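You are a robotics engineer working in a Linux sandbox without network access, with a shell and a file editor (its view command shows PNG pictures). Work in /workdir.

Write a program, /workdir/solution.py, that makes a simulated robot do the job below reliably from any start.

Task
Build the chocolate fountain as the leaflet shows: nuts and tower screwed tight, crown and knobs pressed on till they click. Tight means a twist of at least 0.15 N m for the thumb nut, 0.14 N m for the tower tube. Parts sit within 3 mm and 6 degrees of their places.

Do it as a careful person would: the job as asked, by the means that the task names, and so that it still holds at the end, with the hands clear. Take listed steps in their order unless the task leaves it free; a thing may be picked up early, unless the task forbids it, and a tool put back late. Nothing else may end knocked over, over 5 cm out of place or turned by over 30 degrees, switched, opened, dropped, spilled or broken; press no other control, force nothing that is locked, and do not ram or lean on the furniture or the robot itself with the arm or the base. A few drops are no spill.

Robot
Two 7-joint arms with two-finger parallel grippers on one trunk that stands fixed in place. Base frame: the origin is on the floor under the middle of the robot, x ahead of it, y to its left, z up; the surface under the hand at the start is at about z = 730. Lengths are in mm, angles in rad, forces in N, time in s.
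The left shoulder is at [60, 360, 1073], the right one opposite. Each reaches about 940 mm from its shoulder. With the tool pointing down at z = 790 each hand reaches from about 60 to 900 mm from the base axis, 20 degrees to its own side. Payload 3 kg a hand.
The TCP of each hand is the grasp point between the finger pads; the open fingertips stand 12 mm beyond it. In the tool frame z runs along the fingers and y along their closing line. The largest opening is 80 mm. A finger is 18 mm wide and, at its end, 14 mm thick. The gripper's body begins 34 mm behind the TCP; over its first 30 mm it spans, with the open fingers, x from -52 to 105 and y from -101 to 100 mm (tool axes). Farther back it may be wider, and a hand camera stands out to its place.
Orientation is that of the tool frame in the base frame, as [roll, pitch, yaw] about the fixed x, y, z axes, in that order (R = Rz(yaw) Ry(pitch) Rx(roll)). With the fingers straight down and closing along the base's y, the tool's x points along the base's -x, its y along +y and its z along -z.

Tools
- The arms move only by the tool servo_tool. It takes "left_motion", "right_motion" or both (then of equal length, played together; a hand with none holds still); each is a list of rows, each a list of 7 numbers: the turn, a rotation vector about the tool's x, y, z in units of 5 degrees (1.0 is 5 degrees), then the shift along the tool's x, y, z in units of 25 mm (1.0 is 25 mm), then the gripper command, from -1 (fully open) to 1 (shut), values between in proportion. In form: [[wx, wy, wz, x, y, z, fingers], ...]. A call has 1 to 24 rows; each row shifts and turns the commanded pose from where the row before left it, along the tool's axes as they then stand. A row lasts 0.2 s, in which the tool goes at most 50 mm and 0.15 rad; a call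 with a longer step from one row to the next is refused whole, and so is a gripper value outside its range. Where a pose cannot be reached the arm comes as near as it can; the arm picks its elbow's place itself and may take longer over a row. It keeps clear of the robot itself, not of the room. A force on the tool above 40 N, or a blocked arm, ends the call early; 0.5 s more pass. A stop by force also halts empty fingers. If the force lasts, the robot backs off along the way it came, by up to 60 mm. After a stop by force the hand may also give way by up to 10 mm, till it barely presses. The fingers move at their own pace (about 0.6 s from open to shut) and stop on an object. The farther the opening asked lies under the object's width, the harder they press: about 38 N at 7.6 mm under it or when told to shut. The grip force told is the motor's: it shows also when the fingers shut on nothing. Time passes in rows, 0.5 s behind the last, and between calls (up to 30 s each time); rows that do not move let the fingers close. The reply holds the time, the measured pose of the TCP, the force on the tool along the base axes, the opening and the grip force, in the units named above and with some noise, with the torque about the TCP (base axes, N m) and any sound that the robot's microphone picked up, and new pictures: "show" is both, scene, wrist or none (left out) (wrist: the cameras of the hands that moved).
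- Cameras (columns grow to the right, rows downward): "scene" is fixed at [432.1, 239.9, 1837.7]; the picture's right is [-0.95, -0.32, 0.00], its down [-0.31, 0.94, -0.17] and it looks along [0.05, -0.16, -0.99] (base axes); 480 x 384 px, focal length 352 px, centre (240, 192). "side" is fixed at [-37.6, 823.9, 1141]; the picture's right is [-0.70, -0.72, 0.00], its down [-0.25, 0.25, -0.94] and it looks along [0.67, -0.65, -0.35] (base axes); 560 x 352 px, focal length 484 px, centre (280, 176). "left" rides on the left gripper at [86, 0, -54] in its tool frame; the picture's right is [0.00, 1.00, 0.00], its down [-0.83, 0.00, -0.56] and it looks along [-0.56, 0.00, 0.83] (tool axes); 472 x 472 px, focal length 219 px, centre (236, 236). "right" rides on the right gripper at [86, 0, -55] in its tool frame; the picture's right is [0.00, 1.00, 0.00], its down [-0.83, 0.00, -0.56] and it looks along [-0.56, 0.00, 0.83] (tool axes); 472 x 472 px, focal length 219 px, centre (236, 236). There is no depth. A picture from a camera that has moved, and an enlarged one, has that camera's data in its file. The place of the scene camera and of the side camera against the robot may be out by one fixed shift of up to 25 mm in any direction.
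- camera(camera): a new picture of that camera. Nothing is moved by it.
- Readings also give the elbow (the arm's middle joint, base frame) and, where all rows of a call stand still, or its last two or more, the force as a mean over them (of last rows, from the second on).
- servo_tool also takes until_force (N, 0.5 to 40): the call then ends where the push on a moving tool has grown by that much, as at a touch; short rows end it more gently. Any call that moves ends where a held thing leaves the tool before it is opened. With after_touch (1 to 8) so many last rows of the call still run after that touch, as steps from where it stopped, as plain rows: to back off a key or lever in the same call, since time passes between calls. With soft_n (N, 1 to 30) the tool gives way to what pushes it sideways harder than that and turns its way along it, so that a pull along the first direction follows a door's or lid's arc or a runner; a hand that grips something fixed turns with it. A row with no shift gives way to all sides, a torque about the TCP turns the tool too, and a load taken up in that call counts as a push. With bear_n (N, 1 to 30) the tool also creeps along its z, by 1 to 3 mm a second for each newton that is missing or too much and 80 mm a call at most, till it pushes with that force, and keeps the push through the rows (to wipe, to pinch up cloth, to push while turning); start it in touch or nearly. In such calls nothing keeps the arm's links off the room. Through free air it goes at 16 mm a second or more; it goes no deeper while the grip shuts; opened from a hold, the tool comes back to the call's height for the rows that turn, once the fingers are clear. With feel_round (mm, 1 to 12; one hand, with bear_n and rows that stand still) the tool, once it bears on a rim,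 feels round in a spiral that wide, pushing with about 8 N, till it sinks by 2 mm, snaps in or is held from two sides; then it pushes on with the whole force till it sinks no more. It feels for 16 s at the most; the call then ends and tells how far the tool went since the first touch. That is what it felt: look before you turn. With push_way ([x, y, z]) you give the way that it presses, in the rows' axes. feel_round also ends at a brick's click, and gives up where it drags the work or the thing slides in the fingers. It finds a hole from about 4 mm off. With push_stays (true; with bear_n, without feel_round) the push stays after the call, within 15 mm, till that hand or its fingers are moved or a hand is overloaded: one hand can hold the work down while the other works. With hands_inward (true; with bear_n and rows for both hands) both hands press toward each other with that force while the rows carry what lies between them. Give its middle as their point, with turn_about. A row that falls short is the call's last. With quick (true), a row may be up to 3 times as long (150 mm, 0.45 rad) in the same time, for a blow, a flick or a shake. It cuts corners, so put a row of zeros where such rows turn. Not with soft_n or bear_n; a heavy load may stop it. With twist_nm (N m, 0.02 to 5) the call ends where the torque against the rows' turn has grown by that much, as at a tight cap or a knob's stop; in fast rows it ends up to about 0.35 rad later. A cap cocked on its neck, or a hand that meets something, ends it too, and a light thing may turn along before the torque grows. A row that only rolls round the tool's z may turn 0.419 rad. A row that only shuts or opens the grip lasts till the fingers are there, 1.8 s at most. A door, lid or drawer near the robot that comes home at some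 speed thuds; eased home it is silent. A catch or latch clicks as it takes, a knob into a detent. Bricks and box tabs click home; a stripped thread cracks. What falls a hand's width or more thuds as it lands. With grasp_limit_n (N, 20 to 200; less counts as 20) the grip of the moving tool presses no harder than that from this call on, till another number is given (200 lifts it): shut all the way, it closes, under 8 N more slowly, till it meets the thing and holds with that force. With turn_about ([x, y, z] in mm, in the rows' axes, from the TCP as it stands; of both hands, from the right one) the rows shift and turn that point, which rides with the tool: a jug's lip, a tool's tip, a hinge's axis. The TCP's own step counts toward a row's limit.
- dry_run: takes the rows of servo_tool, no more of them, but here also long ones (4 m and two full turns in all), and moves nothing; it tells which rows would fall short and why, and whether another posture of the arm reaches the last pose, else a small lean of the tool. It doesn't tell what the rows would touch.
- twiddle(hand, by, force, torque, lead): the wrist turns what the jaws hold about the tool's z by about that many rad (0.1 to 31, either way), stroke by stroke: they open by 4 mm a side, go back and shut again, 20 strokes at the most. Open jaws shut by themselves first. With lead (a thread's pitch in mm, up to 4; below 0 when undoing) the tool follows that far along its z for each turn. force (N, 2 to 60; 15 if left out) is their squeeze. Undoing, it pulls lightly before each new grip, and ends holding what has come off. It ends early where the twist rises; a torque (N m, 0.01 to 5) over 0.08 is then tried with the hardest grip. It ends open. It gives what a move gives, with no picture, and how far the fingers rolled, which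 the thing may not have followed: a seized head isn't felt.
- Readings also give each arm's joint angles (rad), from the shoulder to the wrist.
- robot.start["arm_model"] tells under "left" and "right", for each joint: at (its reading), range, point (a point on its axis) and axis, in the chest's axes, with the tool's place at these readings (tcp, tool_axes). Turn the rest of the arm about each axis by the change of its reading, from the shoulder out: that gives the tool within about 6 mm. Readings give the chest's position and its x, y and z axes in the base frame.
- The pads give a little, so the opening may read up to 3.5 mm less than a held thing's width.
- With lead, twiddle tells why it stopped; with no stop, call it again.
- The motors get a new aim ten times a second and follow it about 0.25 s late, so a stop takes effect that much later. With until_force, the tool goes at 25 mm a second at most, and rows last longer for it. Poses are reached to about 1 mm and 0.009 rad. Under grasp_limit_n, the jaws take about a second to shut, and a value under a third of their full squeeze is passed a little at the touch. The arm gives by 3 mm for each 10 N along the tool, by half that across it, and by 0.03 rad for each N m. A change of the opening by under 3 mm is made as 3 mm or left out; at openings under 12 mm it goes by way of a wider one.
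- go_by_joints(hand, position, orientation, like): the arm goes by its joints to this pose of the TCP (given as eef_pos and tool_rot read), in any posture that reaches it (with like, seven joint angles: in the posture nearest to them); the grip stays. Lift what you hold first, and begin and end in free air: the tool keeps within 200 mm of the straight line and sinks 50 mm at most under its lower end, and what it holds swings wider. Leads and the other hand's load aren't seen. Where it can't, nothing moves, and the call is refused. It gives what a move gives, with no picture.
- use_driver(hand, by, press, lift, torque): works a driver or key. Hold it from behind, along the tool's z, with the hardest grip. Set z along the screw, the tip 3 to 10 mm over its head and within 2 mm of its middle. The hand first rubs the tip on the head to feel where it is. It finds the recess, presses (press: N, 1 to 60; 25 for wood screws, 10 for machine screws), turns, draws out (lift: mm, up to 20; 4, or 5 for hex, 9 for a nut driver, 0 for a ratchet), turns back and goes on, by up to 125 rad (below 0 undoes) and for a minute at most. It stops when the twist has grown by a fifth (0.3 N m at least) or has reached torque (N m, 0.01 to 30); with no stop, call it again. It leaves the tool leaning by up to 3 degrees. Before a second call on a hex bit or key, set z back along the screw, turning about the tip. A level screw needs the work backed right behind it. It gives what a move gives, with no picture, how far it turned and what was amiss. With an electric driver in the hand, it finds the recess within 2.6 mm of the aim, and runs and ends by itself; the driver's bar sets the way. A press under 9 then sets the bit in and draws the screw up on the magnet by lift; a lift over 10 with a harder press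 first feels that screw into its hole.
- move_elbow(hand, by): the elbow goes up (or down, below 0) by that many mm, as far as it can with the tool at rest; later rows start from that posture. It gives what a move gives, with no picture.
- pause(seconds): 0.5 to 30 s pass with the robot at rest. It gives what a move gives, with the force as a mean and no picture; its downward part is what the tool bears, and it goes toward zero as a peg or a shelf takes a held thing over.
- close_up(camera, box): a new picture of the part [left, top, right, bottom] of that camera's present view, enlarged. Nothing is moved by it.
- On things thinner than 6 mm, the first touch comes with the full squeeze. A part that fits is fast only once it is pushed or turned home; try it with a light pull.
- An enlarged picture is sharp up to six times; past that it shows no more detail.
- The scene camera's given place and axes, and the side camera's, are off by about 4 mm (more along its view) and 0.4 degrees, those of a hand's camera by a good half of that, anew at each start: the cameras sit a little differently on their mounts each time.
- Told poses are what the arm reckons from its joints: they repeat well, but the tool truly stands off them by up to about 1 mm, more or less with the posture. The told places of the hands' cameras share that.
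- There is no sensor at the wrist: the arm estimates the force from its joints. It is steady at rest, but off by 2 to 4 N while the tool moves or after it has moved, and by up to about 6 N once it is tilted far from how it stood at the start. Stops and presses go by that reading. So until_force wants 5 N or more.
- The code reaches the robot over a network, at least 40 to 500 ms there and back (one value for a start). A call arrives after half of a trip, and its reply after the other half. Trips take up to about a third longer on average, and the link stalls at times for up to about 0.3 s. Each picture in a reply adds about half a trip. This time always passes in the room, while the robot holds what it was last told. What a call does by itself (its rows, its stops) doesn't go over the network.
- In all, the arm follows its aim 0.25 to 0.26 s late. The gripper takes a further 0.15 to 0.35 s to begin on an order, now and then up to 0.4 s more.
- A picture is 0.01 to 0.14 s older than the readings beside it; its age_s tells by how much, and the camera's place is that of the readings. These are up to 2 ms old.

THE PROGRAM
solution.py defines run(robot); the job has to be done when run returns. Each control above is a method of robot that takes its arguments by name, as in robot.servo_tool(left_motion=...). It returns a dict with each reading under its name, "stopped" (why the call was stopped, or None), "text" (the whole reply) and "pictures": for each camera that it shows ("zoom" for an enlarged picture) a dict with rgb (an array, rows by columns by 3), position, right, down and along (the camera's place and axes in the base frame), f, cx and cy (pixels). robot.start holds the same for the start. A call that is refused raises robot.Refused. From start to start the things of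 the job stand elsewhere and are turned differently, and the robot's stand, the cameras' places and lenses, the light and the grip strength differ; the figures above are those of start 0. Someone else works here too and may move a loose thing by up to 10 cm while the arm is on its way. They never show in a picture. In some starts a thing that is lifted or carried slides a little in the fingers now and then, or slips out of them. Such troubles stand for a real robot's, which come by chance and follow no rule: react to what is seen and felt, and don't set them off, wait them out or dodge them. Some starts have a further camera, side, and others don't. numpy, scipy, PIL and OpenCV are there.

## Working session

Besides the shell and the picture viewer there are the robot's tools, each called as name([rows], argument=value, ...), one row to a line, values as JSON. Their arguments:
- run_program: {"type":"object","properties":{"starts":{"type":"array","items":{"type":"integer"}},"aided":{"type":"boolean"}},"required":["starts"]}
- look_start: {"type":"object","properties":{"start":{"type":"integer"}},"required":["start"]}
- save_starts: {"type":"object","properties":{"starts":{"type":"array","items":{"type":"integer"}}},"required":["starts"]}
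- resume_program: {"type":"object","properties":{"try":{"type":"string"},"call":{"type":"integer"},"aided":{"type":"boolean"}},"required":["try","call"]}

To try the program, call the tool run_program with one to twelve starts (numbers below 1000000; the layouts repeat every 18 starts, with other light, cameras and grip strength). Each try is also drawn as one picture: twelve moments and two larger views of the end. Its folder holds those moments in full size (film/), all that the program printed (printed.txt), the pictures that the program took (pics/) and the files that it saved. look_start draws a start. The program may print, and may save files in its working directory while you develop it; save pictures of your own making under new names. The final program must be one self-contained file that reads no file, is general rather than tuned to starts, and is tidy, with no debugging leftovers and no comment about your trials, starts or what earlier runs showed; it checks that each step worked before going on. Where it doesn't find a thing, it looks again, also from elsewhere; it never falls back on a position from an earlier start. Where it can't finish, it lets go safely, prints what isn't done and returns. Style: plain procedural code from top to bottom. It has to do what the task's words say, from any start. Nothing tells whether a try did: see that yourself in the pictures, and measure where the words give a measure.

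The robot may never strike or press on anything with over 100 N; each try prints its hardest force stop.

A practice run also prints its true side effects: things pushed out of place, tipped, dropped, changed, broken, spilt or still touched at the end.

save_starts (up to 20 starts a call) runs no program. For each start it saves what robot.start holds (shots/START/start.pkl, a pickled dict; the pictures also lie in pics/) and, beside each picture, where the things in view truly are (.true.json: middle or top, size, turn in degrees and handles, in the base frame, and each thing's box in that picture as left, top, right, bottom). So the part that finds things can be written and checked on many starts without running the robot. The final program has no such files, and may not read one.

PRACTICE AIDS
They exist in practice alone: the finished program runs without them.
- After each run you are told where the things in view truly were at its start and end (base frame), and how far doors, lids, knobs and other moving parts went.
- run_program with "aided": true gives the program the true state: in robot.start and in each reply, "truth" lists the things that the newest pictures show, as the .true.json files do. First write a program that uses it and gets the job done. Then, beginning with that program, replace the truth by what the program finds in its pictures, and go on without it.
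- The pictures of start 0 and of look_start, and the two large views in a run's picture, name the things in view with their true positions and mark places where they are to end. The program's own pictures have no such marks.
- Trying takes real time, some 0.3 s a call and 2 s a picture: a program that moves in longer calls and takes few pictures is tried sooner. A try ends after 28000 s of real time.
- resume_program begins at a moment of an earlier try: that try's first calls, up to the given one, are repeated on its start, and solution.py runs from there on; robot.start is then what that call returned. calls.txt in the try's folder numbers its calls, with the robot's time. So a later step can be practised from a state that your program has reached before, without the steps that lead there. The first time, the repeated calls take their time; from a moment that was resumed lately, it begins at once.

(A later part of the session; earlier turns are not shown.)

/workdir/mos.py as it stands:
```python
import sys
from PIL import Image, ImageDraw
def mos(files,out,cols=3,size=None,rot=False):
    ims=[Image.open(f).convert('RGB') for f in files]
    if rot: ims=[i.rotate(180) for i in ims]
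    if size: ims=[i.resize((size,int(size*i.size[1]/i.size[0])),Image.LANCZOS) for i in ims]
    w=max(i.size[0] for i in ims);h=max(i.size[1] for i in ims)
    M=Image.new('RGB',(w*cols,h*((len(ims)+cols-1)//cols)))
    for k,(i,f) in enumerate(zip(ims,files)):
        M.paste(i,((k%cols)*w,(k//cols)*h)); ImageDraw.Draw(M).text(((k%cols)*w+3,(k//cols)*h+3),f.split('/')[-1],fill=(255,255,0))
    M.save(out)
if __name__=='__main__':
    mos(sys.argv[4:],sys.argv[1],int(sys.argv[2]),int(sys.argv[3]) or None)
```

View /workdir/runs/042_start308/film.png

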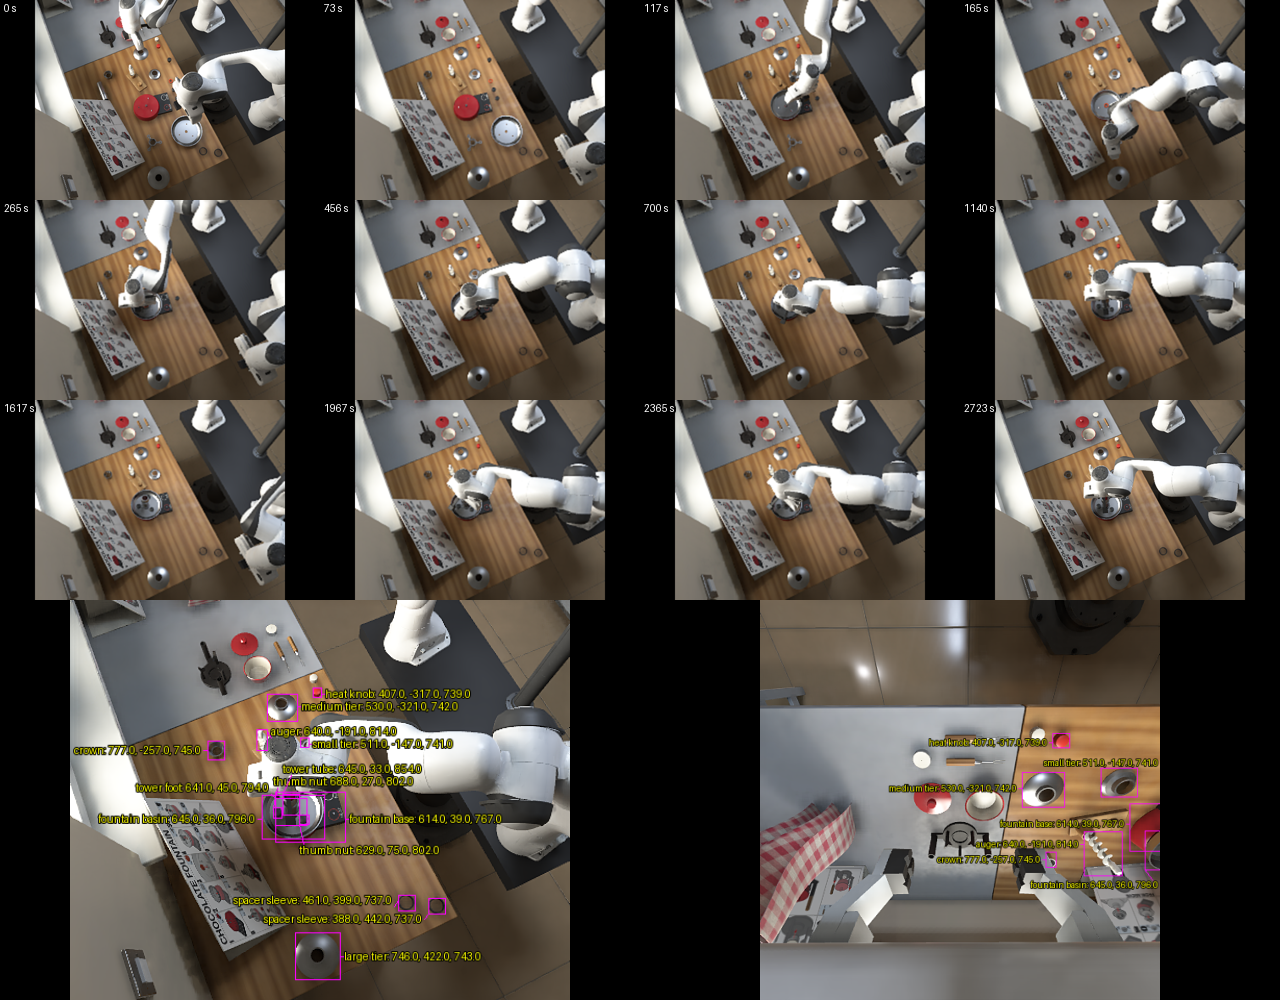

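```bash
cd /workdir; awk '/^-- tube/{p=1} p{print; c++} /pick tube/{exit}' runs/042_start308/log.txt | sed -E 's/ +/ /g; s/ j\[[^]]*\]//; s/ F\[.*//' | cut -c1-420; grep SURVEY runs/042_start308/log.txt | head -1| cut -c1-700; ls runs/042_start308 | grep -E '^o(1[89]|20|21)' | tr '\n' ' '; cat sh.sh
```

```text
-- tube t 933.9
#181 dry every row is in reach
#182 servo left=10 t942 [773. 287.4 878.3]
 find tube [784.96 287.78 755.55] moved [ 9.11 -0.53 2.16] share 0.16
!! TROUBLE the tube is not where it was seen
#184 servo left=24 t948 [ 379.3 520.2 1060.1]
#185 servo left=1 t949 [ 379.6 520. 1060.1]
#186 servo show=wrist left=10 right=10 t952 [ 557.2 331.5 1200.5]
#187 servo show=wrist left=3 right=3 t955 [ 645.4 330.3 1198.5]
#188 servo show=wrist left=4 right=4 t958 [ 558.9 421.1 1199.5]
#189 servo show=none left=3 right=3 t960 [ 585.7 329.6 1164.4]
#198 servo left=10 t998 [ 380.4 521. 1060. ]
#199 servo right=12 t1002 [ 382.3 -519.5 1059.2]
SURVEY [('auger', [642.0, -190.0], 0.53), ('red knob', [408.0, -317.0], 0.87), ('medium tier', [531.0, -320.0], 0.84), ('small tier', [511.0, -146.0], 0.83), ('large tier', [746.0, 423.0], 0.82), ('white knob', [396.0, -368.0], 0.82), ('sleeve', [387.0, 442.0], 0.78), ('sleeve', [460.0, 399.0], 0.76), ('crown', [776.0, -255.0], 0.67), ('tube', [838.0, -231.0], 0.62)] MISSING []
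-- tube t 1002.5
#200 dry every row is in reach
#201 servo right=21 t1009 [ 848.6 -125.7 880.3]
 find tube [ 846.17 -231.25 747.2 ] moved [ 8.29 -0.33 -6.09] share 0.54
 find tube [ 846.15 -231.29 746.96] moved [-0.02 -0.04 -0.24] share 0.54
#204 dry every row is in reach
 pick tube right [ 846.04 -173.59 755.39] lean 0.13 room 14.4
SURVEY [('auger', [639.0, -188.0], 0.49), ('thumb nut', [390.0, -191.0], 0.92), ('red knob', [409.0, -315.0], 0.87), ('thumb nut', [451.0, 2.0], 0.87), ('basin', [495.0, 260.0], 0.86), ('seal', [440.0, -63.0], 0.85), ('thumb nut', [456.0, 59.0], 0.85), ('small tier', [510.0, -145.0], 0.84), ('large tier', [744.0, 423.0], 0.84), ('medium tier', [530.0, -318.0], 0.82), ('white knob', [397.0, -365.0], 0.82), ('foot', [696.0, 237.0], 0.78), ('sleeve', [460.0, 400.0], 0.75), ('sleeve', [387.0, 443.0], 0.71), ('crown', [774.0, -253.0], 0.7), ('tube', [776.0, 288.0], 0.54)] MISSING []
o183_061_find.jpg o202_062_find.jpg o203_063_find.jpg o210_064_loc.jpg o210_065_loc.jpg o210_066_loc.jpg o210_067_loc.jpg o210_068_loc.jpg o210_069_loc.jpg o212_070_loc.jpg #!/bin/bash
# sh.sh run cols size pattern
cd /workdir/runs/$1; python3 ../../mos.py ../../v/a.png $2 $3 ${@:4}
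```

```bash
cd /workdir; cat src/20_vision.py src/30_find.py
```

```text
# ---------------------------------------------------------------- outlines in pictures

def camera_from(picture, hand):
    """A picture with its camera's place, put right by what is known of the mount."""
    told = np.column_stack([picture["right"], picture["down"], picture["along"]])
    camera = {"rgb": picture["rgb"].astype(np.float32), "f": picture["f"],
              "centre": np.array([picture["cx"], picture["cy"]], float), "size": np.array(picture["rgb"].shape[1::-1]),
              "tool": (*pose(hand), NOW[hand + "_opening"]),
              "told": (np.array(picture["position"], float), Rotation.from_matrix(told).as_matrix())}
    return remounted(camera, MOUNT[hand])


def remounted(camera, mount):
    at, axes = camera["told"]
    return dict(camera, at=at + axes @ mount[:3], axes=axes @ turn(mount[3:]))


def project(camera, points):
    local = (points - camera["at"]) @ camera["axes"]
    return local[..., :2] / np.maximum(local[..., 2:], 1.0) * camera["f"] + camera["centre"]


def sample(image, pixels):
    pixels = (pixels - 0.5).astype(np.float32)
    return cv2.remap(image, pixels[..., 0], pixels[..., 1], cv2.INTER_LINEAR, borderMode=cv2.BORDER_REPLICATE)


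def in_view(camera, points):
    """Which points lie in the picture and are not hidden by the camera's own fingers or palm."""
    pixels = project(camera, points)
    seen = np.all((pixels > 2) & (pixels < camera["size"] - 2), axis=-1)
    at, axes, opening = camera["tool"]
    eye = (camera["at"] - at) @ axes
    ray = (points - at) @ axes - eye
    ray = np.where(abs(ray) < 1e-6, 1e-6, ray)
    boxes = [((-24, -104, -115), (24, 104, -36))]
    for side in (-1, 1):
        for z0, z1, inner, outer in ((-12, 11, -0.5, 15.5), (-24, -12, 5, 23), (-37, -24, 5, 28)):
            ys = sorted((side * (opening / 2 + inner), side * (opening / 2 + outer)))
            boxes.append(((-11, ys[0], z0), (11, ys[1], z1)))
    for low, high in boxes:
        a, b = (np.array(low) - eye) / ray, (np.array(high) - eye) / ray
        enter, leave = np.minimum(a, b).max(-1), np.maximum(a, b).min(-1)
        seen &= ~((enter < leave) & (enter < 1) & (leave > 0))
    return seen


def edge_map(rgb):
    """Thin edges, each as the cosine and sine of twice the angle of its normal, weaker where it is faint."""
    light = cv2.GaussianBlur(np.log(rgb + 25), (0, 0), 0.7)
    down, right = cv2.Sobel(light, -1, 0, 1, scale=0.125), cv2.Sobel(light, -1, 1, 0, scale=0.125)
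    cos2, sin2 = (right * right - down * down).sum(2), 2 * (right * down).sum(2)
    power, angle = np.hypot(cos2, sin2), np.arctan2(sin2, cos2) / 2
    index = np.stack(np.meshgrid(np.arange(rgb.shape[1]), np.arange(rgb.shape[0])), -1) + 0.5
    across = np.stack([np.cos(angle), np.sin(angle)], -1)
    ridge = (power >= sample(power, index + across)) & (power >= sample(power, index - across))
    weight = 2.4 * ridge / (power + 0.025 ** 2)
    return cv2.GaussianBlur(np.stack([cos2 * weight, sin2 * weight], -1).astype(np.float32), (0, 0), 0.9)


def outline(rings, spacing=1.5, most=72):
    """Points and tangents of level circles (radius, z) or (radius, z, x, y)."""
    points, tangents = [], []
    for radius, z, *middle in rings:
        count = int(np.clip(2 * np.pi * radius / spacing, 16, most))
        angles = (np.arange(count) + 0.37) * 2 * np.pi / count
        out = np.column_stack([np.cos(angles), np.sin(angles), np.zeros(count)])
        points.append(out * radius + (*(middle or (0, 0)), z))
        tangents.append(np.cross(UP, out))
    return np.vstack(points), np.vstack(tangents)


def joined(*shapes):
    return tuple(np.vstack(arrays) for arrays in zip(*shapes))


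def placed(shape, at, axes):
    return shape[0] @ axes.T + at, shape[1] @ axes.T


def hidden(points, eye, drums):
    """Which points stacked cylinders (radius, low, high) hide from the eye."""
    rays = (eye - points) / np.linalg.norm(eye - points, axis=1, keepdims=True)
    probes = points[:, None] + rays[:, None] * np.append(np.arange(1.0, 60.0), np.arange(60.0, 300.0, 3))[:, None]
    out, z = np.hypot(probes[..., 0], probes[..., 1]), probes[..., 2]
    return np.any([(out < radius - 0.1) & (z > low) & (z < high) for radius, low, high in drums], axis=(0, 2))


def unhidden(shape, eye, drums):
    shown = ~hidden(shape[0], eye, drums)
    return shape[0][shown], shape[1][shown]


def turned_outline(eye, drums, bores=()):
    """What stacked cylinders show to an eye in their own frame: rims, sides and bores."""
    rims = [(radius, z) for radius, *ends in drums for z in ends]
    rims = [(radius, z) for radius, z in rims
            if not any(z == level and 0 < abs(radius - other) < 2 for other, level in rims)]
    shapes = [outline(rims + list(bores))]
    for radius, low, high in drums:
        heights = np.arange(low + 1, high, 1.5)[:, None] * UP
        for side in (-1, 1) if np.hypot(*eye[:2]) > radius + 0.2 * abs(eye[2] - high) else ():
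            edge = radius * heading(bearing(eye) + side * np.arccos(radius / np.hypot(*eye[:2])))
            shapes.append((edge + heights, 0 * heights + UP))
    return unhidden(joined(*shapes), eye, drums)


def likeliest(camera, posed, reach):
    """A few different sets of numbers within +-reach at which the outline that posed() gives lies on edges."""
    chance = np.random.default_rng(0)
    numbers = chance.uniform(-1, 1, (5000, len(reach))) * reach
    numbers[:1500] *= chance.uniform(0, 0.6, (1500, 1))
    points = posed(np.zeros((1, len(reach))))[0][0]
    seen = np.flatnonzero(in_view(camera, points))
    if len(seen) < 12:
        return numbers[:0]
    seen = seen[::len(seen) // 90 + 1]
    pixels = project(camera, posed(np.vstack([0 * reach, np.diag(reach)]), seen)[0])
    sway = np.maximum(np.linalg.norm(pixels[1:] - pixels[0], axis=2).mean(1), 1e-6)
    blur = 2.0
    while blur < 8 and np.prod(np.maximum(sway / blur, 1)) > 2500:
        blur *= 2
    for blur in (blur, max(blur / 2, 1.5), 1.5):
        small = cv2.resize(camera["rgb"], None, fx=1 / blur, fy=1 / blur, interpolation=cv2.INTER_AREA)
        edges = np.pad(edge_map(small), ((1, 1), (1, 1), (0, 0)))
        points, tangents = posed(numbers, seen)
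        pixels = project(camera, points)
        run, rise = np.moveaxis(project(camera, points + 0.1 * tangents) - pixels, -1, 0)
        cos2, sin2 = np.moveaxis(sample(edges, pixels / blur + 1), -1, 0)
        match = (cos2 * (rise * rise - run * run) - sin2 * 2 * run * rise) / (run * run + rise * rise + 1e-12)
        order = np.argsort(-match.mean(1))[:300]
        pixels, best = pixels[order], []
        while len(order) and len(best) < 12:
            best.append(numbers[order[0]])
            other = np.linalg.norm(pixels - pixels[0], axis=2).mean(1) > 2 * blur
            order, pixels = order[other], pixels[other]
        jitter = np.minimum(blur / sway, 0.3) * reach * chance.uniform(0, 1.5, (100 * len(best), 1))
        numbers = np.clip(np.repeat(best, 100, axis=0) + jitter * chance.normal(size=jitter.shape), -reach, reach)
    return np.array(best[:3])


def nearest_edges(camera, points, tangents, span):
    """For each outline point the nearest clear edge within `span` pixels: its pixel and normal, and if there is one."""
    if "light" not in camera:
        camera["light"] = cv2.GaussianBlur(np.sqrt(camera["rgb"] + 10), (0, 0), 1.0)
    pixels = project(camera, points)
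    along = project(camera, points + 0.1 * tangents) - pixels
    along /= np.linalg.norm(along, axis=1, keepdims=True) + 1e-9
    normals = along[:, ::-1] * (1, -1)
    steps = np.arange(-np.ceil(span) - 1, np.ceil(span) + 1.1, 0.5)
    line = pixels[:, None] + steps[None, :, None] * normals[:, None]
    behind, here, ahead = (sample(camera["light"], line + k * along[:, None]) for k in (-1.5, 0, 1.5))
    profile = (behind + here + ahead) / 3
    slope = np.linalg.norm(profile[:, 2:] - profile[:, :-2], axis=2)
    slant = np.linalg.norm(ahead - behind, axis=2)[:, 1:-1] / 3
    steps = steps[1:-1]
    middle = slope[:, 1:-1]
    crests = (middle >= slope[:, :-2]) & (middle > slope[:, 2:]) & (middle > 2.5 * slant[:, 1:-1])
    merit = crests * np.minimum(middle, 0.5 * slope.max(1, keepdims=True)) * np.exp(-0.7 * (steps[1:-1] / span) ** 2)
    best, row = merit.argmax(1) + 1, np.arange(len(points))
    before, top, after = slope[row, best - 1], slope[row, best], slope[row, best + 1]
    offset = steps[best] + 0.25 * (before - after) / np.minimum(before - 2 * top + after, -1e-6)
    return pixels + normals * offset[:, None], normals, (merit.max(1) > 0) & (top > 0.15)


def refine(camera, posed, numbers, spread):
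    """Fit the numbers to the edges. Returns them and the share of the visible outline that then lies on an edge."""
    trials = np.vstack([0 * spread, np.diag(spread) * 1e-3])
    for span in (5, 4, 3, 3):
        points, tangents = (array[0] for array in posed(numbers[None]))
        edges, normals, found = nearest_edges(camera, points, tangents, span)
        seen = in_view(camera, points)
        found = np.flatnonzero(found & seen)
        if len(found) < 12:
            return numbers, 0.0
        for _ in range(3):
            misses = ((project(camera, posed(numbers + trials, found)[0]) - edges[found]) * normals[found]).sum(2)
            miss, slopes = misses[0], (misses[1:] - misses[0]) * 1e3
            weights = 1 / (1 + (miss / max(0.4, 1.5 * np.median(abs(miss)))) ** 2) ** 2
            normal = (slopes * weights) @ slopes.T + 8 * np.eye(len(spread))
            numbers = numbers - spread * np.linalg.solve(normal, slopes @ (weights * miss) + 8 * numbers / spread)
    return numbers, float((abs(miss) < 1.0).sum() / max(seen.sum(), 0.5 * len(seen)))


def locate(camera, shape, at, axes, reach, frame=np.eye(3), pivot=None):
    """Find an outline whose place and turn may be off by `reach` (three shifts, three turns) along the frame's axes.

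    Returns its place, its axes and the share of it that was seen there."""
    points, tangents = placed(shape, at, axes)
    middle = points.mean(0)
    pivot = middle if pivot is None else pivot
    swell = (points - middle) / np.linalg.norm(points - middle, axis=1).mean()
    reach = np.maximum([*reach, 0.2], 1e-4)

    def posed(numbers, which=slice(None)):
        turns = turn(-numbers[:, 3:6] @ frame.T)
        moved = (points[which] - pivot + swell[which] * numbers[:, 6, None, None]) @ turns
        return moved + pivot + (numbers[:, :3] @ frame.T)[:, None], tangents[which] @ turns

    fits = [refine(camera, posed, numbers, reach / 2) for numbers in likeliest(camera, posed, reach)]
    numbers, share = max(fits, key=lambda fit: fit[1], default=(0 * reach, 0.0))
    turned = turn(frame @ numbers[3:6])
    return pivot + turned @ (at - pivot) + frame @ numbers[:3], turned @ axes, share


# ---------------------------------------------------------------- the parts' shapes, and looking at them

def radius_of(kind):
    return max(radius for radius, _, _ in PARTS[kind]["drums"])


def core_of(kind):
    """The radius within which nothing else can stand."""
    return 21.5 if kind == "foot" else radius_of(kind)


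def height_of(kind):
    return PARTS[kind]["drums"][-1][2]


def rims_of(kind):
    return outline([(radius, z) for radius, *ends in PARTS[kind]["drums"] for z in ends], 12.0, 24)


def is_upright(axes):
    return axes[2, 2] > 0.7


def is_lying(axes):
    return abs(axes[2, 2]) <= 0.7


def resting(kind, axes, spot):
    """A part that is turned so and rests on the level of a spot, with its middle over that."""
    low = (rims_of(kind)[0] @ axes.T)[:, 2].min()
    return {"kind": kind, "at": spot - axes[:, 2] * (1, 1, 0) * height_of(kind) / 2 - low * UP, "axes": axes}


def at_studs(rings):
    return outline([(radius, z, x, y) for radius, z in rings for x, y, _ in STUDS])


def helix(eye):
    """The edge of the auger's flights, as far as the eye sees it."""
    z = np.linspace(38, 118, 180)
    angle = z * 2 * np.pi / AUGER_PITCH
    edge = (np.column_stack([13.3 * np.cos(angle), 13.3 * np.sin(angle), z]),
            np.column_stack([-np.sin(angle), np.cos(angle), np.full(len(z), 0.22)]))
    return unhidden(edge, eye, [(12.3, 0, 102), (6.6, 102, 141.5)])


def face_of(kind, eye):
    """The part's entry, with what shows from beneath if the eye, in the part's frame, is there."""
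    return PARTS[kind] | (PARTS[kind].get("under", {}) if eye[2] < 0 else {})


def shape_of(kind, eye, at, axes):
    """The outline, in its own frame, that a part at this pose shows to the eye."""
    eye = (eye - at) @ axes
    part = face_of(kind, eye)
    if kind == "auger" and axes[2, 2] > 0.9:
        return joined(helix(eye), turned_outline(eye, [(6.6, 110, 141.5)], part["rings"]))
    if kind == "auger":
        return turned_outline(eye, [(12.5, 0, 14), (4, 14, 117), (6.6, 117, 141.5)])
    if "bores" in part or kind == "crown" and eye[2] < height_of(kind) + 0.4 * np.hypot(*eye[:2]):
        return turned_outline(eye, part["drums"], part.get("bores", ()))
    return joined(outline(part["rings"]), at_studs(part["holes"])) if "holes" in part else outline(part["rings"])


def find_part(camera, kind, at, axes, reach, rise=0.3):
    """Find a part within `reach` of this place and within `rise` of its height. One that is not on a level may lean."""
    shape, lean = shape_of(kind, camera["at"], at, axes), 0.04 * max(rise - 2, 0)
    if is_lying(axes):
        swivel = min(1.8 * reach / height_of(kind), 0.35)
        lengthwise = spin(bearing(axes[:, 2]))
        at, axes, share = locate(camera, shape, at, axes, (reach, reach, rise, 0, 0.03 * rise, swivel), lengthwise)
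        if kind == "auger":
            fits = [locate(camera, helix((camera["at"] - at) @ turned), at, turned, (0, 0, 0, 0, 0, 0.6), axes, at)
                    for turned in (axes @ spin(yaw) for yaw in range(6))]
            _, axes, flights = max(fits, key=lambda fit: fit[2])
            share = (share + flights) / 2
        return at, axes, share
    if kind == "auger":
        fits = []
        for turned in (axes @ spin(yaw) for yaw in (0, 2.1, -2.1)):
            shape = shape_of(kind, camera["at"], at, turned)
            there, turned, _ = locate(camera, shape, at, turned, (reach, reach, 0, 0, 0, 1.1), pivot=at)
            for shift, lean in ((3.5, 0.07), (0.5, 0.01)):
                shape = shape_of(kind, camera["at"], there, turned)
                there, turned, share = locate(camera, shape, there, turned, (shift, shift, rise, lean, lean, 0.3))
            fits.append((there, turned, share))
        return max(fits, key=lambda fit: fit[2])
    if "holes" in PARTS[kind]:
        part = face_of(kind, (camera["at"] - at) @ axes)
        at, axes, _ = locate(camera, outline(part["rings"]), at, axes, (reach, reach, rise, lean, lean, 0))
        shift = 1 + 10 * lean
        _, axes, _ = locate(camera, at_studs(part["holes"]), at, axes, (shift, shift, 0, 0, 0, 1.1), axes, at)
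        return locate(camera, shape, at, axes, (1, 1, 0.3 + 10 * lean, lean / 2, lean / 2, 0.05), pivot=at)
    return locate(camera, shape, at, axes, (reach, reach, rise, lean, lean, 0))


def find_fallen(camera, kind, spot, reach, rise):
    """Find a part that rests within `reach` of this spot in any of the ways that it can."""
    fits = []
    for tilt in (0.0, *RESTS.get(kind, ())):
        for way in np.radians(np.arange(0, 360, 30)) if 0 < tilt < 3 else [0.0]:
            guess = resting(kind, spin(way) @ turn((0, tilt, 0)), spot)
            fits.append(find_part(camera, kind, guess["at"], guess["axes"], reach, rise))
    fits.sort(key=lambda fit: -fit[2])
    at, axes, share = max((find_part(camera, kind, *fit[:2], 2.0, rise) for fit in fits[:6]), key=lambda fit: fit[2])
    if kind.endswith("knob") and not is_lying(axes):
        top = np.append(at[:2], spot[2] + height_of(kind))
        bore, face = (np.median(sample(camera["rgb"], project(camera, outline([(radius, 0)])[0] + top)[None]).sum(2))
                      for radius in (1.2, 7))
        at, axes = (top, turn((np.pi, 0, 0))) if bore < 0.7 * face else (top - height_of(kind) * UP, np.eye(3))
    return at, axes, share


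def lens_at(hand, at, axes):
    """The hand's camera, without a picture, when the tool has this pose."""
    lens = LENS[hand]
    opening = NOW[hand + "_opening"] if hand in HELD else JAWS[hand]
    return dict(lens, at=at + axes @ lens["at"], axes=axes @ lens["axes"], tool=(at, axes, opening))


def eye_of(hand):
    return lens_at(hand, *pose(hand))["at"]


def look(hand, points, margin=4.0):
    """An enlarged picture from the hand's camera that takes in these points."""
    lens = lens_at(hand, *pose(hand))
    shifts = margin * np.array([[1, 1, 0], [1, -1, 0], [-1, 1, 0], [-1, -1, 0]])
    pixels = np.clip(project(lens, np.reshape(points, (-1, 1, 3)) + shifts).reshape(-1, 2), 0, lens["size"])
    half = np.clip(np.ptp(pixels, axis=0).max() / 2 + 3, lens["size"].max() / 12, lens["size"].min() / 2)
    middle = np.clip((pixels.min(0) + pixels.max(0)) / 2, half, lens["size"] - half)
    reply = call("close_up", camera=hand, box=[float(edge) for edge in (*middle - half, *middle + half)])
    return camera_from(reply["pictures"]["zoom"], hand)


def solve_mount(hand, views, height):
    """Set the camera's mount so that all views of one point, of known height, agree. Returns the worst misfit."""
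    spread = np.array([3.0] * 3 + [0.005] * 3 + [50, 50, 0.7])
    guess = np.array([0.0] * 6 + [*views[-1][1][:2], height])

    def misses(change):
        numbers, result = guess + change * spread, [change]
        for camera, point in views:
            seen = (point - camera["at"]) @ camera["axes"]
            moved = remounted(camera, numbers[:6])
            due = (numbers[6:] - moved["at"]) @ moved["axes"]
            result += [np.cross(due, seen) / np.linalg.norm(seen) / 0.12, [np.linalg.norm(due) - np.linalg.norm(seen)]]
        return np.concatenate(result)

    answer = least_squares(misses, np.zeros(9))
    MOUNT[hand] = answer.x[:6] * spread[:6]
    return abs(answer.fun).max()
```

```bash
cd /workdir; ./sh.sh 042_start308 2 600 o202* o203* o212* 'o223_0[78]*' ; ls runs/042_start308 | grep -E '^o22[0-4]' | tr '\n' ' '; cd runs/042_start308; python3 ../../mos.py ../../v/a.png 2 560 o203* o210_064* o212* $(ls o223* | head -1)
```

```text
o220_071_loc.jpg o220_072_loc.jpg o221_073_loc.jpg o221_074_loc.jpg o221_075_loc.jpg o221_076_loc.jpg o221_077_loc.jpg o221_078_loc.jpg o223_079_loc.jpg o223_080_loc.jpg o223_081_loc.jpg o223_082_loc.jpg o223_083_loc.jpg o223_084_loc.jpg 
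```

View /workdir/v/a.png

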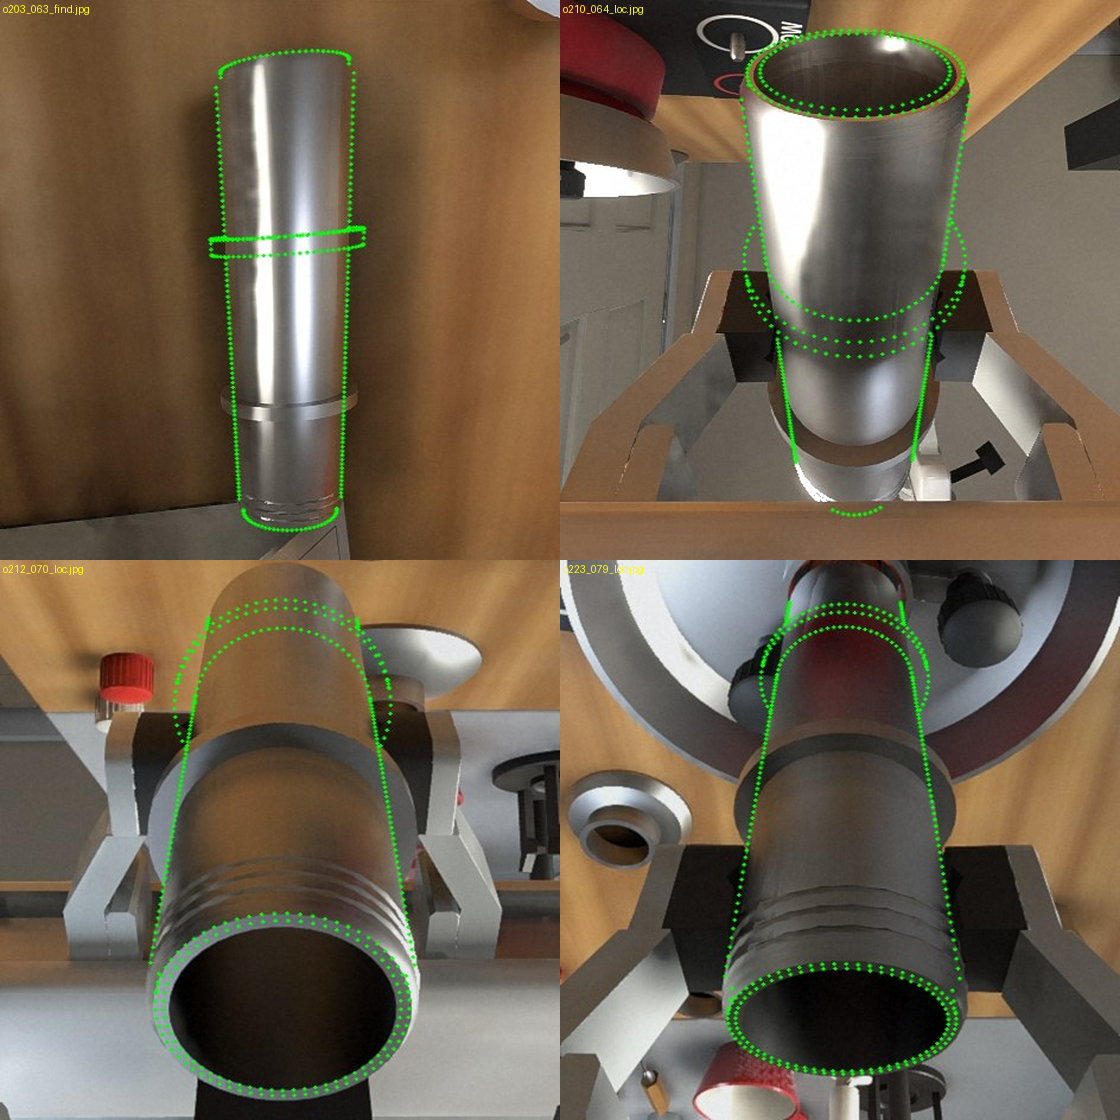

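```bash
cd /workdir; cat src/40_survey.py
```

```text
# ---------------------------------------------------------------- surveying the table

def raised_points(cameras):
    """Points of whatever stands above the table, from three pictures taken a little apart."""
    greys = []
    for camera in cameras:
        light = np.log(camera["rgb"] + 20)
        greys.append(cv2.GaussianBlur(light, (0, 0), 0.8) - cv2.GaussianBlur(light, (0, 0), 5))
    first = cameras[0]
    rows, columns = first["rgb"].shape[:2]
    pixels = np.stack(np.meshgrid(np.arange(columns), np.arange(int(0.8 * rows))), -1) + 0.5
    rays = (np.dstack([(pixels - first["centre"]) / first["f"], np.ones(pixels.shape[:2])]) @ first["axes"].T)
    rays = (rays / np.maximum(-rays[..., 2:], 0.05)).astype(np.float32)
    depths = (first["at"][2] - TABLE) / np.arange(0.38, 2.6, 0.025)
    own = sample(greys[0], pixels)
    costs = np.zeros((len(depths), *pixels.shape[:2]), np.float32)
    for cost, depth in zip(costs, depths):
        for camera, grey in zip(cameras[1:], greys[1:]):
            cost += cv2.blur(abs(sample(grey, project(camera, first["at"] + rays * depth)) - own).sum(2), (7, 7))
    best = costs.argmin(0)
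    points = first["at"] + rays * depths[best][..., None]
    rival = np.where(abs(np.arange(len(depths))[:, None, None] - best) > 3, costs, np.inf).min(0)
    sure = (costs.min(0) + 0.02 < 0.6 * rival) & (abs(cv2.medianBlur(best.astype(np.uint8), 5) - best) < 2)
    for camera in cameras:
        sure &= in_view(camera, points)
    sure = cv2.morphologyEx(sure.astype(np.uint8), cv2.MORPH_OPEN, np.ones((3, 3))) > 0
    return points[sure & (points[..., 2] > TABLE + 18)]


def tints(rgb):
    """Red against green, green against blue, and brightness, as logarithms."""
    red, green, blue = np.moveaxis(np.log(rgb + 8), -1, 0)
    return np.stack([red - green, green - blue, green], -1)


def tints_at(camera, points):
    return tints(sample(camera["rgb"], project(camera, points)[None])[0])


def overhead(camera):
    """The picture redrawn on a level just over the table, a pixel to a millimetre: rows along x, columns along y."""
    xs, ys = np.arange(220.0, 1060.0), np.round(camera["at"][1]) + np.arange(-390.0, 390.0)
    grid = np.stack(np.broadcast_arrays(xs[:, None], ys[None, :], TABLE + 15), -1)
    rgb = sample(cv2.GaussianBlur(camera["rgb"], (0, 0), 0.5), project(camera, grid))
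    seen = in_view(camera, grid)
    tint = tints(rgb)
    wood = np.median(tint[180:560, 240:540][seen[180:560, 240:540]], axis=0)
    return {"grid": grid, "edges": edge_map(rgb) * seen[..., None], "tint": tint, "seen": seen, "wood": wood}


def ring_scores(camera, view, rings):
    """For each place in the overhead view, how well a part with these rings would lie on edges there."""
    eye, grid = camera["at"], view["grid"]
    total, count = np.zeros(grid.shape[:2], np.float32), 0
    for radius, z in rings:
        scale = (eye[2] - grid[0, 0, 2]) / (eye[2] - TABLE - z)
        size = int(radius * scale) + 2
        across, along = np.meshgrid(*2 * [np.arange(-size, size + 1.0)])
        band = np.maximum(1 - abs(np.hypot(across, along) - radius * scale), 0)
        double = 2 * np.arctan2(along, across)
        score = sum(cv2.filter2D(view["edges"][..., k], -1, band * wave(double) / band.sum())
                    for k, wave in enumerate((np.cos, np.sin)))
        total += sample(score, (eye + (grid - eye) * scale - grid[0, 0])[..., 1::-1] + 0.5)
        count += 1
    return total / count


def peaks(score, gap, least, most):
    found = np.argwhere((score == cv2.dilate(score, np.ones((gap, gap)))) & (score > least))
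    return [tuple(index) for index in found[np.argsort(-score[tuple(found.T)])][:most]]


def colour_amiss(camera, kind, at, wood):
    """How far the colour at this place is from that of the part; much, if no bare table is round it."""
    part = PARTS[kind]
    around = tints_at(camera, outline([(core_of(kind) + 12, 0)])[0] + at)
    bare = (abs(around[:, 0] - wood[0]) < 0.17) & (around[:, 1] > wood[1] - 0.28)
    if bare.mean() < 0.3:
        return 1.0
    table = np.append(wood[:2], np.median(around[bare, 2]))
    colour = np.median(tints_at(camera, outline([part["spot"]])[0] + at), axis=0) - table
    return off_colour(colour, kind)


def standing_parts(camera, view, kinds):
    """Where low parts of these kinds seem to stand: by their rings, their colour and their whole outline."""
    found = []
    for kind in kinds:
        score = ring_scores(camera, view, PARTS[kind]["rings"])
        places = [(index, np.append(view["grid"][index][:2], TABLE)) for index in peaks(score, 21, 0.4, 30)]
        ranked = sorted(((score[index] - colour_amiss(camera, kind, at, view["wood"]), at) for index, at in places),
                        key=lambda entry: -entry[0])
        for merit, at in ranked[:5 if kind in ("thumb nut", "sleeve") else 2]:
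            if merit > 0.4:
                at, axes, share = find_part(camera, kind, at, np.eye(3), 2.0, 2.0)
                found.append({"kind": kind, "at": np.append(at[:2], TABLE), "axes": axes, "score": (merit + share) / 2})
    return found


def lying_parts(camera, view, raised, kinds):
    """Where the tube or the auger seems to lie: a pale bar that its outline fits."""
    grid = view["grid"][::3, ::3]
    grey = np.clip((view["wood"] - view["tint"])[..., :2].sum(2) / 0.5, 0, 1) * view["seen"]
    grey = cv2.blur(grey.astype(np.float32), (3, 3))[::3, ::3].copy()
    for thing in THINGS:
        grey[np.linalg.norm(grid - thing["at"] - 15 * UP, axis=2) < core_of(thing["kind"]) + 3] = 0
    across, along = np.meshgrid(*2 * [np.arange(-84.0, 85.0, 3.0)])
    angles, scores = np.radians(np.arange(0, 180, 6)), []
    for angle in angles:
        u, v = along * np.cos(angle) + across * np.sin(angle), across * np.cos(angle) - along * np.sin(angle)
        bar, left, right, ends = (cv2.filter2D(grey, -1, mask / mask.sum()) for mask in (
            (abs(u) < 60) & (abs(v) < 10), (abs(u) < 60) & (abs(v - 25) < 5), (abs(u) < 60) & (abs(v + 25) < 5),
            (abs(abs(u) - 76) < 8) & (abs(v) < 10)))
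        scores.append(bar - 0.5 * np.minimum(left, right) - 0.2 * (left + right) - 0.4 * ends)
    found, best = [], np.max(scores, 0)
    for index, kind, way in itertools.product(peaks(best, 13, 0.2, 20 if kinds & FALLEN else 5), kinds, (0, np.pi)):
        angle = way + angles[np.argmax([score[index] for score in scores])]
        guess = resting(kind, spin(angle) @ turn((0, RESTS[kind][0], 0)), np.append(grid[index][:2], TABLE))
        at, axes, share = find_part(camera, kind, guess["at"], guess["axes"], 13.0, 1.0)
        local = (raised - at) @ axes
        support = ((np.hypot(local[:, 0], local[:, 1]) < 24) & (abs(local[:, 2] - 62) < 62)).sum()
        score = 0.7 * share + 0.3 * best[index] + 0.2 * (min(support / 300, 1) if kind == "tube" else share)
        found.append({"kind": kind, "at": at, "axes": axes, "score": score})
    return found


def tall_parts(camera, raised, kinds, before):
    """Where the auger or the tube seems to stand: something tall and thin that its outline fits."""
    tall = raised[(raised[:, 2] > TABLE + 60) & (raised[:, 2] < TABLE + 165)]
    tall = tall[np.linalg.norm((tall - camera["at"])[:, :2], axis=1) < 480]
    _, first, counts = np.unique(tall[:, :2] // 12, axis=0, return_index=True, return_counts=True)
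    spots = []
    for middle in tall[first[counts > 4]]:
        distance = np.linalg.norm((tall - middle)[:, :2], axis=1)
        near = tall[distance < 32]
        if (distance < 65).sum() < 1.4 * len(near) and all(apart(middle, spot) > 35 for _, spot in spots):
            spots.append((np.percentile(near[:, 2], 90), np.median(near, axis=0)))
    found = []
    for _, spot in sorted(spots, key=lambda entry: -entry[0])[:4]:
        bare = any(thing["kind"] == "auger" and apart(thing["at"], spot) < 25 and thing["at"][2] < TABLE + 6
                   for thing in before)
        for kind in set(LONG) & set(kinds):
            level = TABLE + 12 * (kind == "auger" and not bare)
            at, axes, share = find_part(camera, kind, np.append(spot[:2], level), np.eye(3), 14.0)
            found.append({"kind": kind, "at": at, "axes": axes, "score": share})
    return found


def off_colour(tint, kind):
    return abs(tint - np.clip(tint, *PARTS[kind]["colour"])) @ (2.0, 2.0, 0.7)


def disc(radius):
    return (np.hypot(*np.meshgrid(*2 * [np.arange(-50.0, 51.0)])) < radius).astype(np.float32)


def stray_parts(view, kinds):
    """Where parts of these kinds may have fallen: patches of their colour with bare table round them."""
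    tint = view["tint"] - view["wood"]
    bare = ((abs(tint[..., 0]) < 0.17) & (tint[..., 1] > -0.28) & view["seen"]).astype(np.float32)
    tint[..., 2] -= cv2.blur(tint[..., 2] * bare, (81, 81)) / (cv2.blur(bare, (81, 81)) + 1e-3)
    found = []
    for kind in kinds:
        inner, outer = disc(core_of(kind) + 3), disc(core_of(kind) + 22) - disc(core_of(kind) + 10)
        match = ((off_colour(tint, kind) < 0.1) & view["seen"]).astype(np.float32)
        score = cv2.filter2D(match, -1, inner / inner.sum()) * cv2.filter2D(bare, -1, outer / outer.sum())
        for index in peaks(score, 31, 0.15, 8):
            spot = np.append(view["grid"][index][:2], TABLE)
            found.append({"kind": kind, "at": spot, "axes": np.eye(3), "score": 0.42 + 0.4 * score[index]})
    return found


def stand_posts(camera, auger):
    """Posts for the auger's stand: its cup, its board and the peg on that."""
    corners = np.array([(-30, -30, 0), (108, -30, 0), (108, 30, 0), (-30, 30, 0)], float)
    edges = [(np.linspace(a, b, 20), np.tile((b - a) / np.linalg.norm(b - a), (20, 1)))
             for a, b in zip(corners, np.roll(corners, 1, axis=0))]
    at, axes, share = locate(camera, joined(*edges, outline([(11, 21.5, 76, 0)])), auger["at"], np.eye(3),
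                             (3, 3, 0, 0, 0, np.pi), pivot=auger["at"])
    posts = [(x, y, 11, 0) for x in np.linspace(-20, 98, 8) for y in (-20, 0, 20)] + [(76, 0, 13, 22)]
    return posts_at([(0, 0, 18.5, 33)] + posts * (share > 0.3), at, axes)


def wide_views(shift):
    """Both cameras look over the table from three places, and then closely. Returns their four pictures each."""
    views = {hand: [] for hand in HANDS}
    for x, out, lean in ((400, 0, -0.25), (490, 0, -0.25), (400, 90, -0.25), (450, 0, 0.15)):
        rows = {}
        for hand, side in zip(HANDS, (1, -1)):
            axes = facing(0, (0, lean, 0))
            at = np.array([x, 30 + side * (250 + out), TABLE + 500]) + shift - axes @ LENS[hand]["at"]
            rows[hand] = rows_through(hand, route(hand, pose(hand), (at, axes), TABLE + 330))
        count = max(len(each) for each in rows.values())
        rows = {hand: each + still(hand, count - len(each)) for hand, each in rows.items()}
        for first in range(0, count, 24):
            reply = call("servo_tool", show="wrist" if lean < 0 and first + 24 >= count else "none",
                         **{hand + "_motion": each[first:first + 24] for hand, each in rows.items()})
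        for hand in HANDS:
            if lean < 0:
                views[hand].append(camera_from(reply["pictures"][hand], hand))
                continue
            side = 0.36 * LENS[hand]["size"][0]
            tiles = [[call("close_up", camera=hand, box=[x, y, x + side, y + side])["pictures"]["zoom"]
                      for x in LENS[hand]["centre"][0] - np.array([side, 0])] for y in (0.0, side)]
            whole = np.vstack([np.hstack([tile["rgb"] for tile in row]) for row in tiles])
            views[hand].append(camera_from(dict(tiles[0][0], rgb=whole), hand))
    return views


def base_yaw(camera, at):
    """Which way the base is turned: its dark panel lies on its -x side."""
    patch = np.array([(x, y, 24.0) for x in range(-135, -85, 10) for y in range(-55, 56, 10)])
    yaws = np.radians(np.arange(0, 360, 2))
    reds = [np.minimum(tints_at(camera, patch @ spin(yaw).T + at) @ (2, 2, 1), 6.0).mean() for yaw in yaws]
    return yaws[np.argmin(reds)]


def find_base(cameras):
    """Note where the base stands, unless it is still where it was measured to be."""
    kind = "base with basin" if FOUNTAIN["on"] else "base"
    sightings = [(thing, camera) for camera, view in cameras for thing in standing_parts(camera, view, [kind])]
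    if not sightings or any(apart(thing["at"], FOUNTAIN["at"]) < 9 for thing, _ in sightings if "at" in FOUNTAIN):
        return
    best = max((thing for thing, _ in sightings), key=lambda thing: thing["score"])
    base, camera = min(((thing, camera) for thing, camera in sightings if apart(thing["at"], best["at"]) < 20),
                       key=lambda entry: abs(entry[0]["at"][1] - entry[1]["at"][1]))
    FOUNTAIN.update(at=base["at"], axes=spin(base_yaw(camera, base["at"])))
    rings = outline([(radius, 24) for radius in range(12, 21)])[0]
    reds = [np.percentile(tints_at(camera, on_base(rings + pin))[:, 0], 90) for pin in PINS]
    FOUNTAIN.setdefault("pins", {"red knob": PINS[np.argmax(reds)], "white knob": PINS[np.argmin(reds)]})


def mistakes_about(thing):
    return sum(kind == thing["kind"] and apart(at, thing["at"]) < 12 for kind, at in MISTAKEN)


def admit(sightings, least, wanted, before):
    """Add the most credible sightings to THINGS, as far as such parts are missing and there is room for them."""
    def credit(thing):
        again = any(other["kind"] == thing["kind"] and apart(other["at"], thing["at"]) < 15 for other in before)
        beyond = min(apart(middle_of(thing), shoulder) for shoulder in SHOULDER.values()) - 820
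        return thing["score"] + 0.25 * again - 0.35 * mistakes_about(thing) - max(beyond, 0) / 400

    for thing in sorted(sightings, key=credit, reverse=True):
        missing = wanted.count(thing["kind"]) > sum(other["kind"] == thing["kind"] for other in THINGS)
        taken = [*fountain_posts(FOUNTAIN["on"]), *(post for other in THINGS for post in posts_of(other, True))]
        room = all(apart(middle_of(thing), post) > post[2] + core_of(thing["kind"]) - 14 for post in taken)
        if thing["score"] > least and missing and room:
            THINGS.append(thing)


def take_stock(views, wanted):
    """Fill THINGS and CLUTTER from the wide views. A part that is hidden now is taken to be where it was last seen."""
    raised = np.vstack([raised_points(views[hand][:3]) for hand in HANDS])
    cameras = [(views[hand][3], overhead(views[hand][3])) for hand in HANDS]
    find_base(cameras)
    if "at" not in FOUNTAIN:
        raise Trouble("the base was not found")
    before = [dict(thing, score=1.0) for thing in THINGS if not mistakes_about(thing)]
    THINGS.clear()
    tall = [thing for camera, _ in cameras for thing in tall_parts(camera, raised, wanted, before)]
    low = [thing for camera, view in cameras for thing in standing_parts(camera, view, set(wanted) - {"tube", "auger"})]
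    strays = FALLEN & set(wanted) & set(RESTS) - set(LONG)
    low += [thing for _, view in cameras for thing in stray_parts(view, strays)]
    if "auger" not in FALLEN:
        admit([thing for thing in tall if thing["kind"] == "auger"], 0.33, wanted, before)
    admit(low, 0.45, wanted, before)
    toppled = {"tube", *FALLEN} & set(LONG) & set(wanted)
    lying = [thing for camera, view in cameras for thing in lying_parts(camera, view, raised, toppled)]
    admit(tall + lying, 0.33, wanted, before)
    admit(before, 0.0, wanted, [])

    known = np.array([*fountain_posts(FOUNTAIN["on"]), *(post for thing in THINGS for post in posts_of(thing))])
    gaps = np.hypot(raised[:, :1] - known[:, 0], raised[:, 1:2] - known[:, 1]) - known[:, 2]
    raised = raised[gaps.min(1) > np.where(raised[:, 2] < TABLE + 45, 32, 16)]
    cells, cell, counts = np.unique(raised[:, :2] // 12, axis=0, return_inverse=True, return_counts=True)
    CLUTTER[:] = [(*(cells[k] + 0.5) * 12, 4.0, np.percentile(raised[cell.ravel() == k, 2], 75))
                  for k in np.flatnonzero(counts > 3)]
    for thing in THINGS:
        if thing["kind"] == "auger" and is_upright(thing["axes"]) and thing["at"][2] > TABLE + 6:
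            camera, _ = min(cameras, key=lambda entry: apart(entry[0]["at"], thing["at"]))
            FOUNTAIN["stand"] = stand_posts(camera, thing)
    CLUTTER.extend(FOUNTAIN.get("stand", []))


def survey(wanted, shift):
    take_stock(wide_views(shift), wanted)
    for hand in HANDS:
        park(hand)
```

```bash
cd /workdir; cat off.py; cat t21.py; grep -h -A1 -E 'find tube' runs/04[02]*/log.txt runs/039*/log.txt | grep -oE 'share [0-9.]+' | awk '{printf "%s ",$2}'; echo; for r in runs/039* runs/040* runs/042*; do grep -m1 SURVEY $r/log.txt | grep -oE "\('tube', [^)]*\)" | sed -E "s/.*, ([0-9.]+)\)/\1/" | tr '\n' ' '; done
```

```text
import glob,json,pickle,time
exec(''.join(open(f).read() for f in sorted(glob.glob('/workdir/src/*.py'))))
np.set_printoptions(precision=2,suppress=True,linewidth=170)
from PIL import Image
def ldjson(n,mount,opening=80):
    p=json.load(open(n+'.json')); p['rgb']=np.array(Image.open(n+'.png').convert('RGB'))
    return p
def ldcam(f):
    c=pickle.load(open(f,'rb')); c['rgb']=cv2.imdecode(c['rgb'],1).astype(np.float32); c['size']=np.array(c['rgb'].shape[1::-1]); return c
def draw(c,P,size=472):
    im=np.ascontiguousarray(c['rgb'][...,::-1].astype(np.uint8))
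    for q in project(c,P)-0.5:
        if abs(q).max()<3000: cv2.circle(im,(int(q[0]*8),int(q[1]*8)),8,(0,255,0),-1,cv2.LINE_AA,3)
    return cv2.resize(im,(size,size),interpolation=cv2.INTER_AREA)
def sheet(L,cols,out='/workdir/v/a.png'):
    L=list(L)
    while len(L)%cols: L.append(L[0]*0)
    cv2.imwrite(out,np.vstack([np.hstack(L[i:i+cols]) for i in range(0,len(L),cols)]))
def truth(s):
    th={}
    for f in glob.glob(f'/workdir/shots/{s%18}/pics/*.true.json'):
        for t in json.load(open(f))['things']: th[(t['name'],tuple(t['centre']))]=t
    return list(th.values())
def scan(c,at,A,z,r0,r1):
    L=np.sqrt(c['rgb'].mean(2)+10); rs=np.arange(r0,r1,.05); an=np.linspace(0,6.28,180)
    P=at+np.stack([rs[:,None]*np.cos(an),rs[:,None]*np.sin(an),z+0*rs[:,None]*an],-1)@A.T
    g=abs(np.gradient(sample(L,project(c,P)),axis=0)); g=np.minimum(g,np.percentile(g,90)).mean(1)
    return [(round(float(rs[i]),2),round(float(g[i]/g.max()),2)) for i in range(3,len(g)-3) if g[i]==g[i-3:i+4].max() and g[i]>.5*g.max()]
"""t21.py k starts... : survey offline"""
exec(open('/workdir/off.py').read())
import sys,os
ALL=[s[0] for s in STEPS]
NM={'base':'fountain base','basin':'fountain basin','seal':'shaft seal','foot':'tower foot','tube':'tower tube','sleeve':'spacer sleeve','red knob':'heat knob'}
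def loadv(s,k):
    f=glob.glob(f'/workdir/runs/02[89]_start{s}/survey{k}.pkl')[0]
    views,L=pickle.load(open(f,'rb')); LENS.update(L)
    for h in HANDS:
        for c in views[h]: c['rgb']=cv2.imdecode(c['rgb'],1).astype(np.float32); c['size']=np.array(c['rgb'].shape[1::-1])
    return views
def test(s,k):
    FOUNTAIN.clear(); FOUNTAIN['on']=[]; THINGS.clear(); t=time.time()
    try: take_stock(loadv(s,k),ALL)
    except Trouble as e: print(s,k,e); return
    tr=truth(s)
    def err(f): return min([apart(middle_of(f),t['centre']) for t in tr if t['name']==NM.get(f['kind'],f['kind'])],default=-1)
    b=[t for t in tr if t['name']=='fountain base'][0]
    miss=[x for x in set(ALL) if ALL.count(x)>sum(t['kind']==x for t in THINGS)]
    ye=round(np.degrees(wrapped(bearing(FOUNTAIN['axes'][:,0])-np.radians(b['yaw']+90))))
    print(s,k,f'{time.time()-t:.0f}s yaw{ye}','red',FOUNTAIN['pins']['red knob'][1],'MISS',miss,'BAD',[(t['kind'],t['at'][:2].round().tolist(),round(float(t['score']),2)) for t in THINGS if err(t)>12+10*(t['kind']=='foot')],
      'low',[(t['kind'],round(float(t['score']),2)) for t in THINGS if t['score']<.55],'white',[t['at'][:2].round().tolist() for t in THINGS if t['kind']=='white knob'],flush=True)
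    pickle.dump((THINGS,CLUTTER,FOUNTAIN),open(f'/workdir/v/stock{s%18}_{k}.pkl','wb'))
if __name__=='__main__':
    for s in sys.argv[2:]:
        for k in sys.argv[1]: test(int(s),k)
0.3 0.81 0.8 0.86 0.85 0.71 0.77 0.46 0.45 0.82 0.82 0.74 0.75 0.68 0.68 0.78 0.74 0.75 0.76 0.84 0.8 0.85 0.84 0.83 0.84 0.73 0.74 0.78 0.81 0.74 0.78 0.8 0.82 0.76 0.77 0.8 0.83 0.79 0.79 0.82 0.85 0.82 0.86 0.83 0.85 0.86 0.85 0.7 0.68 0.84 0.81 0.77 0.75 0.26 0.64 0.71 0.73 0.71 0.51 0.6 0.7 0.7 0.8 0.81 0.72 0.69 0.16 0.54 0.54 0.79 0.81 0.75 0.75 0.83 0.82 0.77 0.74 0.79 0.75 0.77 0.81 0.88 0.87 0.62 0.65 0.89 0.88 0.82 0.79 0.75 0.75 0.86 0.86 0.85 0.79 
0.81 0.85 0.64 0.86 0.91 0.76 0.88 0.7 0.64 0.75 0.95 0.88 0.96 0.97 0.87 0.85 0.89 0.82 0.77 0.8 0.9 0.88 0.66 0.77 0.77 0.9 0.99 0.74 0.54 0.8 
```

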